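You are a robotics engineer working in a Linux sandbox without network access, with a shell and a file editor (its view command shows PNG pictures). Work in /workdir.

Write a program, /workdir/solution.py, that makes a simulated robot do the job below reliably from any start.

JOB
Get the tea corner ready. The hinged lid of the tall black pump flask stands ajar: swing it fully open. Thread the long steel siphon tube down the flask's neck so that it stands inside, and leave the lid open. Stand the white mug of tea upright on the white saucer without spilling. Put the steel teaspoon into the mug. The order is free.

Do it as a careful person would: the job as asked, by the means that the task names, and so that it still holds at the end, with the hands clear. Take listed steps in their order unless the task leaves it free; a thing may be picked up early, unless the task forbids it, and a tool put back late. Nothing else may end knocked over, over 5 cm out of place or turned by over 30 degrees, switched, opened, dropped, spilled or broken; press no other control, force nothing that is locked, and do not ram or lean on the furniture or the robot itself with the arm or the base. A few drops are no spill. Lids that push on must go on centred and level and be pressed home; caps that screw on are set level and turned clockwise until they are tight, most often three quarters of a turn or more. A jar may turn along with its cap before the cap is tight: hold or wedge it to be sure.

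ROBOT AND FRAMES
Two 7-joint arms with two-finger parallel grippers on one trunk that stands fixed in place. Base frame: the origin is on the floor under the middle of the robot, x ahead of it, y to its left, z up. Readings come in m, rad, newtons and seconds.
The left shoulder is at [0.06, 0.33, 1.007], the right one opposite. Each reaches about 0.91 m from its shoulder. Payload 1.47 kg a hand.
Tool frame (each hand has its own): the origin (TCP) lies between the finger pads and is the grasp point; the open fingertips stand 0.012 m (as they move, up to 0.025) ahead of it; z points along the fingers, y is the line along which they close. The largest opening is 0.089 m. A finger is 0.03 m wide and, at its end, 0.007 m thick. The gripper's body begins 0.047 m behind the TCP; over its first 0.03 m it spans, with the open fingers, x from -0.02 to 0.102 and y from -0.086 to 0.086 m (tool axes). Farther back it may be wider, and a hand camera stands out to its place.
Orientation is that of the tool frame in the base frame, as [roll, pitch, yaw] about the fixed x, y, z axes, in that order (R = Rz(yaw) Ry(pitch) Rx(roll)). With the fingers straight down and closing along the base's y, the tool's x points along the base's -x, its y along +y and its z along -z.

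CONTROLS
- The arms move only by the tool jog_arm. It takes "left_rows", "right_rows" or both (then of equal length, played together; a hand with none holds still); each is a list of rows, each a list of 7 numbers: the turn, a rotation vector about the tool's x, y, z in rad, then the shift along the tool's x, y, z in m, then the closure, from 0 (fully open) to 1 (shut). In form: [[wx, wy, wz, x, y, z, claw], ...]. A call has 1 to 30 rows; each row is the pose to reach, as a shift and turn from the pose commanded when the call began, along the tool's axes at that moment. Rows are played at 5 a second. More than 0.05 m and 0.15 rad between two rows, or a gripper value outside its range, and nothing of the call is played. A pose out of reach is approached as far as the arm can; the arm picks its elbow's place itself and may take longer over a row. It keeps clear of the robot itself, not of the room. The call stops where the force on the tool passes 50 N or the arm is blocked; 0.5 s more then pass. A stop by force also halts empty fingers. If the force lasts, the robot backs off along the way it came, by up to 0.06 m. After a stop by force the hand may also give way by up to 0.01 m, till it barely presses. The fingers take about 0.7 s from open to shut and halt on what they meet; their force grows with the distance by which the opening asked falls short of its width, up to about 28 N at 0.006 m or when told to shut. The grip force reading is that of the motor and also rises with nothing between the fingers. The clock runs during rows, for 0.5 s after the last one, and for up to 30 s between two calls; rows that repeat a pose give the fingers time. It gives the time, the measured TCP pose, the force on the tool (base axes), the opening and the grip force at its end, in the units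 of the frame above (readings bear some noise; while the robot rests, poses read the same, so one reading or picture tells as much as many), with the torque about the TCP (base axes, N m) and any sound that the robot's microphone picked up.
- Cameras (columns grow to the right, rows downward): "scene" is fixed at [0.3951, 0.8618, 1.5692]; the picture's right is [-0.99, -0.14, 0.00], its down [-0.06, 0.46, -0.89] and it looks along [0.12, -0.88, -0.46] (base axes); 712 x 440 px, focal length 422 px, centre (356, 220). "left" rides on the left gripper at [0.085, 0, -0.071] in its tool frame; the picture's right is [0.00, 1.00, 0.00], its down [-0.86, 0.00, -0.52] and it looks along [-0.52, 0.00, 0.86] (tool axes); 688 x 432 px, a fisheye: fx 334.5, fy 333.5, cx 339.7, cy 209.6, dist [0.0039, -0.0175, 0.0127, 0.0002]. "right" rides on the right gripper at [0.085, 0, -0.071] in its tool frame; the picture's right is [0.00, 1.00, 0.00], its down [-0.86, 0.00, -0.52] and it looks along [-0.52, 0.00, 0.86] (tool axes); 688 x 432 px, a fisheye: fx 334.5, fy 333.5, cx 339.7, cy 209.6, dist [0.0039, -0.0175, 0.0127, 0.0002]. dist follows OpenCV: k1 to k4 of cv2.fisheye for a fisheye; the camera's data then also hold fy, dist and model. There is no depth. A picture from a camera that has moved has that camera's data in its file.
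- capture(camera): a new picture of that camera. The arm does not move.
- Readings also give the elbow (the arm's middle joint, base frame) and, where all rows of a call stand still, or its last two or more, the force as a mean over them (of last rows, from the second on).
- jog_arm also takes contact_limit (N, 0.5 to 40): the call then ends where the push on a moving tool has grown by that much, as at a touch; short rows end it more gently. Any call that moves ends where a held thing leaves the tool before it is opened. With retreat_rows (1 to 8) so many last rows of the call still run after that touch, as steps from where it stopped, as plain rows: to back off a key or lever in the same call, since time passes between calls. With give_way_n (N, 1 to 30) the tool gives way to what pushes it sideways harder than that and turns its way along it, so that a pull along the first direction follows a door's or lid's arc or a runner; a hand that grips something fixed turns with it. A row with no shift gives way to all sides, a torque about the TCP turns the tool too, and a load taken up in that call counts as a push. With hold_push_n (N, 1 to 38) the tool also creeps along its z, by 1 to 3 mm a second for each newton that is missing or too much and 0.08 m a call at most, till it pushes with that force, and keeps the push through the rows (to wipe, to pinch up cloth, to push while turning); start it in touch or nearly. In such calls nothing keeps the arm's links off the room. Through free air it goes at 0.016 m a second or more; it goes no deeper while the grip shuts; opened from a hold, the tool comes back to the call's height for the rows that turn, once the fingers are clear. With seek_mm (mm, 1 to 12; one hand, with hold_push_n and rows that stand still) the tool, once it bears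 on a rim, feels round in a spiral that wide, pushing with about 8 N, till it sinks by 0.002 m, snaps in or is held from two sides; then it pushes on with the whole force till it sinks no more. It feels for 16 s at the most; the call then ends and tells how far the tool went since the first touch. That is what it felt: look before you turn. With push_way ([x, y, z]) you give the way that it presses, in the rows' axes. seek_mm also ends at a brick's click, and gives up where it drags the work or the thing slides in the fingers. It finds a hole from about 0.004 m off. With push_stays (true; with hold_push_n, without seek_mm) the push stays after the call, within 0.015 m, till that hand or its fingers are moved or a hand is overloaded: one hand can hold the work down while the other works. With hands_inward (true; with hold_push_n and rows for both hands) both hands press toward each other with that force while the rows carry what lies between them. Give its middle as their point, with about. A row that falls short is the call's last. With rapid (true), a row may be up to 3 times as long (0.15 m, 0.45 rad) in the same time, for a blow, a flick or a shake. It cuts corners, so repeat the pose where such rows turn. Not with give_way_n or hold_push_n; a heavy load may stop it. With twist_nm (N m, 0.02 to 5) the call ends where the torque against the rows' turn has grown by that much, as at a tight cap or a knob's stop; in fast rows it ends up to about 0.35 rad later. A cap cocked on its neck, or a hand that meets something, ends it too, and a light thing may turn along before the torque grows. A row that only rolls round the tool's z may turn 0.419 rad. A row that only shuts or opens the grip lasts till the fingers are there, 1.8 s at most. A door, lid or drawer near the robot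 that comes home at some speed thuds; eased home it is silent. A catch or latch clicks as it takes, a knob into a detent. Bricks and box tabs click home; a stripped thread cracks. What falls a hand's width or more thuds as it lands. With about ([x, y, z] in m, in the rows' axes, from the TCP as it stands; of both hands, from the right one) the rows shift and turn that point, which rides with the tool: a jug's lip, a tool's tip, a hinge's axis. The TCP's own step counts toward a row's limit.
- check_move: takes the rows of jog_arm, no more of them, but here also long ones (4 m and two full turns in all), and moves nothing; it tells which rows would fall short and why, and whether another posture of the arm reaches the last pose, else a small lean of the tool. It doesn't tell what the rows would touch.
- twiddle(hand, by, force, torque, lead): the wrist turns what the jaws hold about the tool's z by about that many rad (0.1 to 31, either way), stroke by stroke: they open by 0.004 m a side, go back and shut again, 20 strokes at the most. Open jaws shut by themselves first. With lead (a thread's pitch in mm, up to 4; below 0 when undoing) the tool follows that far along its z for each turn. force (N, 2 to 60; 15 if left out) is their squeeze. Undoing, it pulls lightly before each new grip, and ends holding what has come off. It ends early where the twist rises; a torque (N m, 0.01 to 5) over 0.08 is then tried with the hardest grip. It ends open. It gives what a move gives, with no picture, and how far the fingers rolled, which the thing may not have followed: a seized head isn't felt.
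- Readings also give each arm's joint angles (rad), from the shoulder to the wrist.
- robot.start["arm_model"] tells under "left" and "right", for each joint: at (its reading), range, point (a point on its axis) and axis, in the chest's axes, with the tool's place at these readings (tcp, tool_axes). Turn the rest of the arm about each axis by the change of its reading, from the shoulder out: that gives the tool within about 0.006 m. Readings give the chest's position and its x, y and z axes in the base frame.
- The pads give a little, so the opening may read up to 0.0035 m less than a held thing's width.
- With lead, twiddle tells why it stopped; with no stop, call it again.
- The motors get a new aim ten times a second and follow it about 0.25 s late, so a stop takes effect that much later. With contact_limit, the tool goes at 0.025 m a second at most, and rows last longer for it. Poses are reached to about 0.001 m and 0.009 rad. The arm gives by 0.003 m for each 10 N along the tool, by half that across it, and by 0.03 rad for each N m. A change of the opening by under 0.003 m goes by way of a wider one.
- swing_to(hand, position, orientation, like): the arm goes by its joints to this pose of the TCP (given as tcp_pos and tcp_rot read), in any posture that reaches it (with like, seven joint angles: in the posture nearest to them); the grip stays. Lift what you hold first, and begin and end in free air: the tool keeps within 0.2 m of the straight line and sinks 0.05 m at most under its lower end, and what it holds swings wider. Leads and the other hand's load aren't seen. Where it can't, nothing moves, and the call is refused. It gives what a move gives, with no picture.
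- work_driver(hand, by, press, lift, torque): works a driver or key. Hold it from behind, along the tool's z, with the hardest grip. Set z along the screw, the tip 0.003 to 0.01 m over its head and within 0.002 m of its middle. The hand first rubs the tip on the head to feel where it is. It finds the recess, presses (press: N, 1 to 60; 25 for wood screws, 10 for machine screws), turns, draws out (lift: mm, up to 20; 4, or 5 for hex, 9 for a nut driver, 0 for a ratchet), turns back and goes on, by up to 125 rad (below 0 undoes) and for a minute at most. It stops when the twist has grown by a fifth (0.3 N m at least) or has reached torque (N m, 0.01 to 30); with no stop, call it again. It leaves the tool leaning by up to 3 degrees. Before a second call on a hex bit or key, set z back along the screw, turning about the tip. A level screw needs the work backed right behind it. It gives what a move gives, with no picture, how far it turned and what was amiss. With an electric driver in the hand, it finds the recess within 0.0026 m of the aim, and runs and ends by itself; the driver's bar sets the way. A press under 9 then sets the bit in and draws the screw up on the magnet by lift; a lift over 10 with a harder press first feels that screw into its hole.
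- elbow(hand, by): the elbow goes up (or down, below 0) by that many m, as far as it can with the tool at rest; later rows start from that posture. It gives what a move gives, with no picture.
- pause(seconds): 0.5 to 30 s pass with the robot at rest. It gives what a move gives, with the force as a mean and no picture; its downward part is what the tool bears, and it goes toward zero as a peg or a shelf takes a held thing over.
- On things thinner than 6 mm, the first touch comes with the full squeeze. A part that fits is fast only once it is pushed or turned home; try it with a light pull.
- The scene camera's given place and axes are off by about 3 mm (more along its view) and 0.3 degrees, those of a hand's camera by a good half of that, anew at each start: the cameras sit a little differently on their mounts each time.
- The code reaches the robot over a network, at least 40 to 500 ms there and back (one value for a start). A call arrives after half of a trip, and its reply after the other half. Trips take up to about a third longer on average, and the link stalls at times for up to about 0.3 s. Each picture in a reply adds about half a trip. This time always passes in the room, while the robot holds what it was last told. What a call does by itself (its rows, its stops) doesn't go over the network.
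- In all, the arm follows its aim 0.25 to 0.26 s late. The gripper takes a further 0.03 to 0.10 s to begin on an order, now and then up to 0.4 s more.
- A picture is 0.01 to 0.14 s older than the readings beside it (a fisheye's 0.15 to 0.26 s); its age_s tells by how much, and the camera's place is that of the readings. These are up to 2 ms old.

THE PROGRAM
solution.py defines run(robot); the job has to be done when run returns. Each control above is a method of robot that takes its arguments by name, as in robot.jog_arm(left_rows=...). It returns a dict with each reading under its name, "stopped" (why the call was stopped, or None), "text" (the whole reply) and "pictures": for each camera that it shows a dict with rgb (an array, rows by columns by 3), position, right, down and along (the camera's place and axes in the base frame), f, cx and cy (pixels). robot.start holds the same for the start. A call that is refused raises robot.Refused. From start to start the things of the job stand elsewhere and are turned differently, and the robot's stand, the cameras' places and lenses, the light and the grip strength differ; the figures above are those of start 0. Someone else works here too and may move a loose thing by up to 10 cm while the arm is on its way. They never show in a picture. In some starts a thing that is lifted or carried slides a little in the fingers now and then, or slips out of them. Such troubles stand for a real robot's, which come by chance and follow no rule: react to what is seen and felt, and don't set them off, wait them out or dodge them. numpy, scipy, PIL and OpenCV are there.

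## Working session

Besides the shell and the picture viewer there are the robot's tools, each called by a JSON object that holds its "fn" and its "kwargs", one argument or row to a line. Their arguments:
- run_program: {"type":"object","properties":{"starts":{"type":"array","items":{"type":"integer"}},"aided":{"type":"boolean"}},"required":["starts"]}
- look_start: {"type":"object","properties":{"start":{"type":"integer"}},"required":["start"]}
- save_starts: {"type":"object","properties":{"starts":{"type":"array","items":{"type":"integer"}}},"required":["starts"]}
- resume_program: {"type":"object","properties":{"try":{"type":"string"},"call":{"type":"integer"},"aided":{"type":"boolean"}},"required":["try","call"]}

Start 0 reads:
time_s: 0.0
left_tcp_pos: [0.3272, 0.3303, 1.2296]
left_tcp_rot: [-3.14, 0.0, -3.141]
left_ft_force: [0.3, 0.3, -0.6]
left_moment: [0.01, -0.01, -0.03]
left_opening: 0.0889
left_grip_force: 0.0
left_joint angles: [1.52, -0.895, -0.571, 1.693, -0.541, 2.183, -2.335]
left_elbow: [0.0779, 0.5347, 1.2255]
right_tcp_pos: [0.327, -0.3301, 1.2295]
right_tcp_rot: [-3.141, 0.0, -3.142]
right_ft_force: [-0.3, -0.4, 0.3]
right_moment: [-0.03, 0.01, -0.01]
right_opening: 0.0889
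right_grip_force: 0.1
right_joint angles: [-0.714, -0.607, 0.368, 1.745, 0.225, 1.963, 2.822]
right_elbow: [-0.0249, -0.2338, 1.2782]
chest position: [-0.0001, 0.0, 1.0068]
chest axes: [[1.0, 0.0, 0.0], [0.0, 1.0, 0.0], [0.0, 0.0, 1.0]]
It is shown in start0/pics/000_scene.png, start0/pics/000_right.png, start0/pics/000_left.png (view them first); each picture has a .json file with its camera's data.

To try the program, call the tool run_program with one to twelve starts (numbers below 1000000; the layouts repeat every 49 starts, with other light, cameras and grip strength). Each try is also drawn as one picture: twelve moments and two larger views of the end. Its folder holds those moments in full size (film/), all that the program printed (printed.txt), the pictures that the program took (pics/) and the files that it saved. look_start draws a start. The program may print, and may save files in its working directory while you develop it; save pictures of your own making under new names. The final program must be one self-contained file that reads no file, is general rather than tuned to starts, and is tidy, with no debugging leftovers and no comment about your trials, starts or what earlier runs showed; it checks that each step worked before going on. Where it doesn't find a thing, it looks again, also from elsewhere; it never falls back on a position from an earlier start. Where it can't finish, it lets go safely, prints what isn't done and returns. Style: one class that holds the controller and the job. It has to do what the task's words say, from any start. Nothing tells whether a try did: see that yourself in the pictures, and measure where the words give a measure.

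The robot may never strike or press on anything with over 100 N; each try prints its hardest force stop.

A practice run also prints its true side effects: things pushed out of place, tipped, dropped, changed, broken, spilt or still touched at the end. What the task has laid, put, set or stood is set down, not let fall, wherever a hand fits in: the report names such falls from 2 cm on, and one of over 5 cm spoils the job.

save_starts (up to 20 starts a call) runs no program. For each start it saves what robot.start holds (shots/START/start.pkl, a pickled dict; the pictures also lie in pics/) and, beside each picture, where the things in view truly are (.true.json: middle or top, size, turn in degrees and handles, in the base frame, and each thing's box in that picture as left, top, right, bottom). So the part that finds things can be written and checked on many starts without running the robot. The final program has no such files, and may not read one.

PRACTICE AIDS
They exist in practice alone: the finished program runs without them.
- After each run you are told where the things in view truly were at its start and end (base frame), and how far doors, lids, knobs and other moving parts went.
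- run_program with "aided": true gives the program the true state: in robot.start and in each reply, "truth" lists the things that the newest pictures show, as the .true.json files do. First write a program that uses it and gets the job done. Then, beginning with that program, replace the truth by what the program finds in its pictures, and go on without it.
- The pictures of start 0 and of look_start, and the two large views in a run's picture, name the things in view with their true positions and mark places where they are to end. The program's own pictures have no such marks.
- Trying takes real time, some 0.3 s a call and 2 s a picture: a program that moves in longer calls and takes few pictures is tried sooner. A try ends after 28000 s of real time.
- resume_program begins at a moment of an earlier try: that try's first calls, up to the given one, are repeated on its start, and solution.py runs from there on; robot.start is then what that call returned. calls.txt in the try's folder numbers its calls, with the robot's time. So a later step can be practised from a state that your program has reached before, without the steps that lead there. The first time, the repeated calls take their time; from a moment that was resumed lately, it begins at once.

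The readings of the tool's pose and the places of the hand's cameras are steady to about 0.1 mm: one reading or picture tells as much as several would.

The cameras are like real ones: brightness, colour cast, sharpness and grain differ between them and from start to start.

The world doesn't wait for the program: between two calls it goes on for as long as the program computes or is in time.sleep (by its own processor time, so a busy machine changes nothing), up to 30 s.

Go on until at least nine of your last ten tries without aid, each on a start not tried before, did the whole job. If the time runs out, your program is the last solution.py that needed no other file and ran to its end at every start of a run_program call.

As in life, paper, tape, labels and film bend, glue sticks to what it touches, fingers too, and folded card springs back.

```bash
cd /workdir; ls -laR . | head -50; cat start0/pics/*.json; nproc; free -g; python3 -V; pip list 2>/dev/null
```

```text
.:
total 16
drwxr-xr-x  4 agent agent 4096 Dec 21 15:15 .
drwxr-xr-x 22 root  root  4096 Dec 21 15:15 ..
drwxr-xr-x  2 agent agent 4096 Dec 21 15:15 pics
drwxr-xr-x  3 agent agent 4096 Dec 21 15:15 start0

./pics:
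total 8
drwxr-xr-x 2 agent agent 4096 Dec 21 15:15 .
drwxr-xr-x 4 agent agent 4096 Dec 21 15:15 ..

./start0:
total 12
drwxr-xr-x 3 agent agent 4096 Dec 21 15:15 .
drwxr-xr-x 4 agent agent 4096 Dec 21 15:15 ..
drwxr-xr-x 2 agent agent 4096 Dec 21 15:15 pics

./start0/pics:
total 1152
drwxr-xr-x 2 agent agent   4096 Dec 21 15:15 .
drwxr-xr-x 3 agent agent   4096 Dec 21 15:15 ..
-rw-r--r-- 1 agent agent    273 Jan  1  1970 000_left.json
-rw-r--r-- 1 agent agent 364088 Jan  1  1970 000_left.png
-rw-r--r-- 1 agent agent    270 Jan  1  1970 000_right.json
-rw-r--r-- 1 agent agent 367679 Jan  1  1970 000_right.png
-rw-r--r-- 1 agent agent    198 Jan  1  1970 000_scene.json
-rw-r--r-- 1 agent agent 423908 Jan  1  1970 000_scene.png
{"position": [0.2424, 0.3301, 1.3007], "right": [-0.0006, 1.0, -0.0018], "down": [0.8552, 0.0015, 0.5183], "along": [0.5183, -0.0012, -0.8552], "f": 334.5, "cx": 339.7, "cy": 209.6, "fy": 333.5, "dist": [0.0039, -0.0175, 0.0127, 0.0002], "model": "fisheye", "age_s": 0.186}{"position": [0.2417, -0.3296, 1.2999], "right": [0.0, 1.0, -0.0006], "down": [0.8556, 0.0003, 0.5175], "along": [0.5175, -0.0005, -0.8556], "f": 334.5, "cx": 339.7, "cy": 209.6, "fy": 333.5, "dist": [0.0039, -0.0175, 0.0127, 0.0002], "model": "fisheye", "age_s": 0.194}{"position": [0.3951, 0.8618, 1.5692], "right": [-0.9901, -0.1404, 0.0], "down": [-0.0647, 0.4566, -0.8873], "along": [0.1245, -0.8785, -0.4612], "f": 421.6, "cx": 356.0, "cy": 220.0, "age_s": 0.13}2
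               total        used        free      shared  buff/cache   available
Mem:               3           0           3           0           0           3
Swap:              0           0           0
Python 3.13.15
```

View /workdir/start0/pics/000_scene.png

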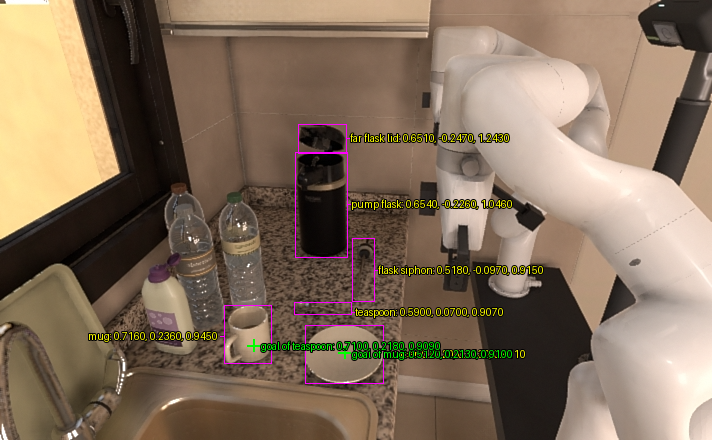

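View /workdir/start0/pics/000_right.png

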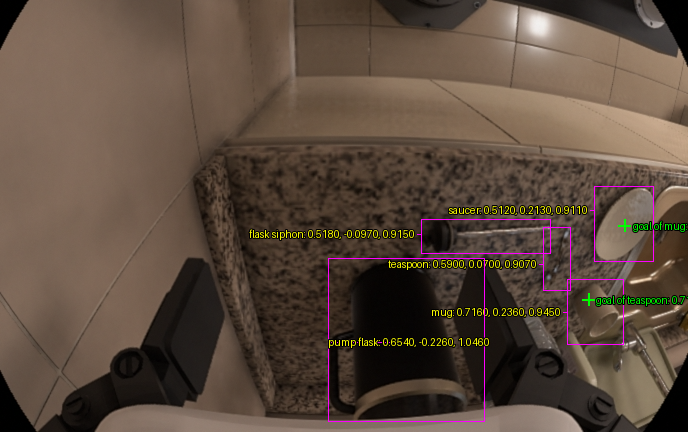

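View /workdir/start0/pics/000_left.png

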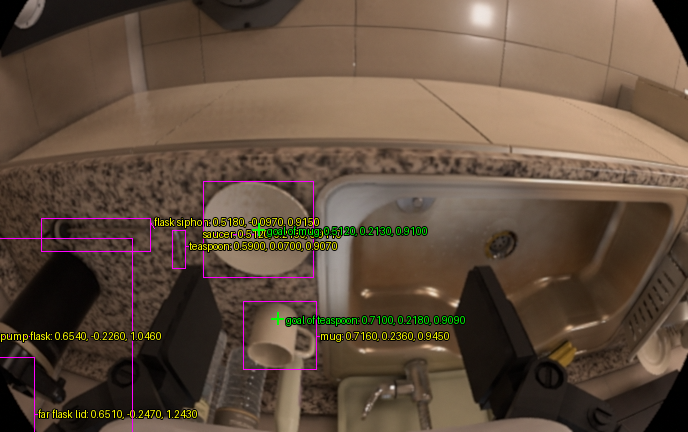

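{"fn": "save_starts", "kwargs": {
  "starts": [0,1,2,3,4,5,6,7,8,9,10,11,12,13,14,15,16,17,18,19]
}}

```text
shots/0: start.pkl, pics/000_scene.true.json, pics/000_right.true.json, pics/000_left.true.json
shots/1: start.pkl, pics/000_scene.true.json, pics/000_right.true.json, pics/000_left.true.json
shots/2: start.pkl, pics/000_scene.true.json, pics/000_right.true.json, pics/000_left.true.json
shots/3: start.pkl, pics/000_scene.true.json, pics/000_right.true.json, pics/000_left.true.json
shots/4: start.pkl, pics/000_scene.true.json, pics/000_right.true.json, pics/000_left.true.json
shots/5: start.pkl, pics/000_scene.true.json, pics/000_right.true.json, pics/000_left.true.json
shots/6: start.pkl, pics/000_scene.true.json, pics/000_right.true.json, pics/000_left.true.json
shots/7: start.pkl, pics/000_scene.true.json, pics/000_right.true.json, pics/000_left.true.json
shots/8: start.pkl, pics/000_scene.true.json, pics/000_right.true.json, pics/000_left.true.json
shots/9: start.pkl, pics/000_scene.true.json, pics/000_right.true.json, pics/000_left.true.json
shots/10: start.pkl, pics/000_scene.true.json, pics/000_right.true.json, pics/000_left.true.json
shots/11: start.pkl, pics/000_scene.true.json, pics/000_right.true.json, pics/000_left.true.json
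shots/12: start.pkl, pics/000_scene.true.json, pics/000_right.true.json, pics/000_left.true.json
shots/13: start.pkl, pics/000_scene.true.json, pics/000_right.true.json, pics/000_left.true.json
shots/14: start.pkl, pics/000_scene.true.json, pics/000_right.true.json, pics/000_left.true.json
shots/15: start.pkl, pics/000_scene.true.json, pics/000_right.true.json, pics/000_left.true.json
shots/16: start.pkl, pics/000_scene.true.json, pics/000_right.true.json, pics/000_left.true.json
shots/17: start.pkl, pics/000_scene.true.json, pics/000_right.true.json, pics/000_left.true.json
shots/18: start.pkl, pics/000_scene.true.json, pics/000_right.true.json, pics/000_left.true.json
shots/19: start.pkl, pics/000_scene.true.json, pics/000_right.true.json, pics/000_left.true.json
```

```bash
cd /workdir; ls shots shots/0 pics | head -60; python3 -c "
import numpy, scipy, PIL, cv2; print(numpy.__version__, scipy.__version__, PIL.__version__, cv2.__version__)"; python3 -c "import torch"; python3 -c "import matplotlib"; python3 -c "import sklearn"; which gcc g++ cc
```

```text
pics:

shots:
0
1
10
11
12
13
14
15
16
17
18
19
2
3
4
5
6
7
8
9

shots/0:
pics
start.pkl
2.3.5 1.16.1 12.3.0 4.12.0Traceback (most recent call last):
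  File "<string>", line 1, in <module>
    import torch
ModuleNotFoundError: No module named 'torch'
Traceback (most recent call last):
  File "<string>", line 1, in <module>
    import matplotlib
ModuleNotFoundError: No module named 'matplotlib'
Traceback (most recent call last):
  File "<string>", line 1, in <module>
    import sklearn
ModuleNotFoundError: No module named 'sklearn'
which: no gcc in (/usr/local/sbin:/usr/local/bin:/usr/sbin:/usr/bin:/sbin:/bin)
which: no g++ in (/usr/local/sbin:/usr/local/bin:/usr/sbin:/usr/bin:/sbin:/bin)
which: no cc in (/usr/local/sbin:/usr/local/bin:/usr/sbin:/usr/bin:/sbin:/bin)
```

```bash
cd /workdir; ls shots/0/pics; cat shots/0/pics/000_scene.true.json; echo; python3 -c "
import pickle
d=pickle.load(open('shots/0/start.pkl','rb'))
for k,v in d.items():
    if k=='pictures':
        for c,p in v.items(): print(c,{a:(b if a!='rgb' else b.shape) for a,b in p.items()})
    else: print(k,repr(v))
"
```

```text
000_left.json
000_left.png
000_left.true.json
000_right.json
000_right.png
000_right.true.json
000_scene.json
000_scene.png
000_scene.true.json
{"time_s": 0.0, "things": [{"name": "far flask lid", "centre": [0.651, -0.247, 1.243], "handles": [[0.662, -0.174, 1.281]], "moves": "turns", "axis": [0.99, -0.15, 0.0], "pivot": [0.642, -0.306, 1.179], "now": 34.3, "shut_open": [0.0, 95.0], "box": [298, 124, 346, 153]}, {"name": "flask siphon", "centre": [0.518, -0.097, 0.915], "size": [0.047, 0.047, 0.237], "yaw": 148.0, "tilt": 84, "foot_top_z": [0.877, 0.954], "box": [352, 238, 374, 301]}, {"name": "mug", "centre": [0.716, 0.236, 0.945], "size": [0.116, 0.077, 0.089], "yaw": 72.0, "tilt": 0, "foot_top_z": [0.9, 0.989], "handles": [[0.732, 0.284, 0.951]], "box": [224, 305, 271, 363]}, {"name": "saucer", "centre": [0.512, 0.213, 0.911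], "size": [0.162, 0.162, 0.021], "yaw": -72.0, "tilt": 0, "foot_top_z": [0.9, 0.921], "box": [305, 325, 383, 383]}, {"name": "teaspoon", "centre": [0.59, 0.07, 0.907], "size": [0.14, 0.029, 0.014], "yaw": 0.0, "tilt": 0, "foot_top_z": [0.9, 0.914], "handles": [[0.571, 0.07, 0.907]], "box": [294, 302, 351, 314]}, {"name": "pump flask", "centre": [0.654, -0.226, 1.046], "size": [0.143, 0.244, 0.292], "yaw": 171.0, "tilt": 0, "foot_top_z": [0.9, 1.192], "handles": [[0.637, -0.337, 1.065]], "box": [295, 152, 347, 257]}]}
stopped None
text 'time_s: 0.0\nleft_tcp_pos: [0.3272, 0.3303, 1.2296]\nleft_tcp_rot: [-3.14, 0.0, -3.141]\nleft_ft_force: [0.3, 0.3, -0.6]\nleft_moment: [0.01, -0.01, -0.03]\nleft_opening: 0.0889\nleft_grip_force: 0.0\nleft_joint angles: [1.52, -0.895, -0.571, 1.693, -0.541, 2.183, -2.335]\nleft_elbow: [0.0779, 0.5347, 1.2255]\nright_tcp_pos: [0.327, -0.3301, 1.2295]\nright_tcp_rot: [-3.141, 0.0, -3.142]\nright_ft_force: [-0.3, -0.4, 0.3]\nright_moment: [-0.03, 0.01, -0.01]\nright_opening: 0.0889\nright_grip_force: 0.1\nright_joint angles: [-0.714, -0.607, 0.368, 1.745, 0.225, 1.963, 2.822]\nright_elbow: [-0.0249, -0.2338, 1.2782]\nchest position: [-0.0001, 0.0, 1.0068]\nchest axes: [[1.0, 0.0, 0.0], [0.0, 1.0, 0.0], [0.0, 0.0, 1.0]]'
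time_s 0.0
left_tcp_pos [0.3272, 0.3303, 1.2296]
left_tcp_rot [-3.14, 0.0, -3.141]
left_ft_force [0.3, 0.3, -0.6]
left_moment [0.01, -0.01, -0.03]
left_opening 0.0889
left_grip_force 0.0
left_joint angles [1.52, -0.895, -0.571, 1.693, -0.541, 2.183, -2.335]
left_elbow [0.0779, 0.5347, 1.2255]
right_tcp_pos [0.327, -0.3301, 1.2295]
right_tcp_rot [-3.141, 0.0, -3.142]
right_ft_force [-0.3, -0.4, 0.3]
right_moment [-0.03, 0.01, -0.01]
right_opening 0.0889
right_grip_force 0.1
right_joint angles [-0.714, -0.607, 0.368, 1.745, 0.225, 1.963, 2.822]
right_elbow [-0.0249, -0.2338, 1.2782]
chest position [-0.0001, 0.0, 1.0068]
chest axes [[1.0, 0.0, 0.0], [0.0, 1.0, 0.0], [0.0, 0.0, 1.0]]
scene {'position': array([0.3951, 0.8618, 1.5692]), 'right': array([-0.9901, -0.1404,  0.    ]), 'down': array([-0.0647,  0.4566, -0.8873]), 'along': array([ 0.1245, -0.8785, -0.4612]), 'f': 421.6, 'cx': 356.0, 'cy': 220.0, 'age_s': 0.13, 'rgb': (440, 712, 3)}
right {'position': array([ 0.2417, -0.3296,  1.2999]), 'right': array([ 0.e+00,  1.e+00, -6.e-04]), 'down': array([8.556e-01, 3.000e-04, 5.175e-01]), 'along': array([ 5.175e-01, -5.000e-04, -8.556e-01]), 'f': 334.5, 'cx': 339.7, 'cy': 209.6, 'fy': 333.5, 'dist': array([ 0.0039, -0.0175,  0.0127,  0.0002]), 'model': 'fisheye', 'age_s': 0.194, 'rgb': (432, 688, 3)}
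left {'position': array([0.2424, 0.3301, 1.3007]), 'right': array([-6.0e-04,  1.0e+00, -1.8e-03]), 'down': array([0.8552, 0.0015, 0.5183]), 'along': array([ 0.5183, -0.0012, -0.8552]), 'f': 334.5, 'cx': 339.7, 'cy': 209.6, 'fy': 333.5, 'dist': array([ 0.0039, -0.0175,  0.0127,  0.0002]), 'model': 'fisheye', 'age_s': 0.186, 'rgb': (432, 688, 3)}
arm_model {'left': {'at': [1.51983, -0.89483, -0.57002, 1.69279, -0.54053, 2.18323, -2.33508], 'range': [[-3.05433, 3.05433], [-2.02458, 2.05949], [-3.05433, 3.05433], [-0.05236, 3.15905], [-3.05433, 3.05433], [-1.65806, 3.10669], [-3.05433, 3.05433]], 'point': [[0.06, 0.33, 0.0], [0.06, 0.33, 0.0], [0.0483, 0.5583, 0.1833], [0.0781, 0.5321, 0.2178], [0.2743, 0.3854, 0.4693], [0.2743, 0.3854, 0.4693], [0.327, 0.3305, 0.3724]], 'axis': [[0.0, 0.0, -1.0], [0.9987, 0.051, 0.0], [0.0398, -0.7791, -0.6257], [0.8236, 0.3801, -0.4209], [-0.5664, 0.5896, -0.5758], [0.7213, 0.6926, -0.0003], [-0.0006, 0.001, 1.0]], 'slides': [False, False, False, False, False, False, False], 'tcp': [0.3271, 0.3303, 0.2226], 'tool_axes': [[-1.0, -0.0008, -0.0006], [-0.0008, 1.0, -0.001], [0.0006, -0.001, -1.0]]}, 'right': {'at': [-0.71332, -0.60755, 0.36914, 1.74463, 0.2248, 1.96315, 2.82307], 'range': [[-3.05433, 3.05433], [-2.02458, 2.05949], [-3.05433, 3.05433], [-0.05236, 3.15905], [-3.05433, 3.05433], [-1.65806, 3.10669], [-3.05433, 3.05433]], 'point': [[0.06, -0.33, 0.0], [0.06, -0.33, 0.0], [-0.0665, -0.2206, 0.2406], [-0.0237, -0.2325, 0.2685], [0.2548, -0.3062, 0.4693], [0.2548, -0.3062, 0.4693], [0.327, -0.33, 0.3723]], 'axis': [[0.0, 0.0, 1.0], [0.6543, 0.7562, 0.0], [-0.4317, 0.3735, 0.821], [0.3862, 0.8991, -0.206], [0.8775, -0.2894, 0.3824], [0.3132, 0.9497, 0.0], [0.0, 0.0, -1.0]], 'slides': [False, False, False, False, False, False, False],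 'tcp': [0.327, -0.33, 0.2225], 'tool_axes': [[-1.0, -0.0001, 0.0], [-0.0001, 1.0, 0.0], [0.0, 0.0, -1.0]]}}
```

{"fn": "save_starts", "kwargs": {
  "starts": [20,21,22,23,24,25,26,27,28,29,30,31,32,33,34,35,36,37,38,39]
}}

```text
shots/20: start.pkl, pics/000_scene.true.json, pics/000_right.true.json, pics/000_left.true.json
shots/21: start.pkl, pics/000_scene.true.json, pics/000_right.true.json, pics/000_left.true.json
shots/22: start.pkl, pics/000_scene.true.json, pics/000_right.true.json, pics/000_left.true.json
shots/23: start.pkl, pics/000_scene.true.json, pics/000_right.true.json, pics/000_left.true.json
shots/24: start.pkl, pics/000_scene.true.json, pics/000_right.true.json, pics/000_left.true.json
shots/25: start.pkl, pics/000_scene.true.json, pics/000_right.true.json, pics/000_left.true.json
shots/26: start.pkl, pics/000_scene.true.json, pics/000_right.true.json, pics/000_left.true.json
shots/27: start.pkl, pics/000_scene.true.json, pics/000_right.true.json, pics/000_left.true.json
shots/28: start.pkl, pics/000_scene.true.json, pics/000_right.true.json, pics/000_left.true.json
shots/29: start.pkl, pics/000_scene.true.json, pics/000_right.true.json, pics/000_left.true.json
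shots/30: start.pkl, pics/000_scene.true.json, pics/000_right.true.json, pics/000_left.true.json
shots/31: start.pkl, pics/000_scene.true.json, pics/000_right.true.json, pics/000_left.true.json
shots/32: start.pkl, pics/000_scene.true.json, pics/000_right.true.json, pics/000_left.true.json
shots/33: start.pkl, pics/000_scene.true.json, pics/000_right.true.json, pics/000_left.true.json
shots/34: start.pkl, pics/000_scene.true.json, pics/000_right.true.json, pics/000_left.true.json
shots/35: start.pkl, pics/000_scene.true.json, pics/000_right.true.json, pics/000_left.true.json
shots/36: start.pkl, pics/000_scene.true.json, pics/000_right.true.json, pics/000_left.true.json
shots/37: start.pkl, pics/000_scene.true.json, pics/000_right.true.json, pics/000_left.true.json
shots/38: start.pkl, pics/000_scene.true.json, pics/000_right.true.json, pics/000_left.true.json
shots/39: start.pkl, pics/000_scene.true.json, pics/000_right.true.json, pics/000_left.true.json
```

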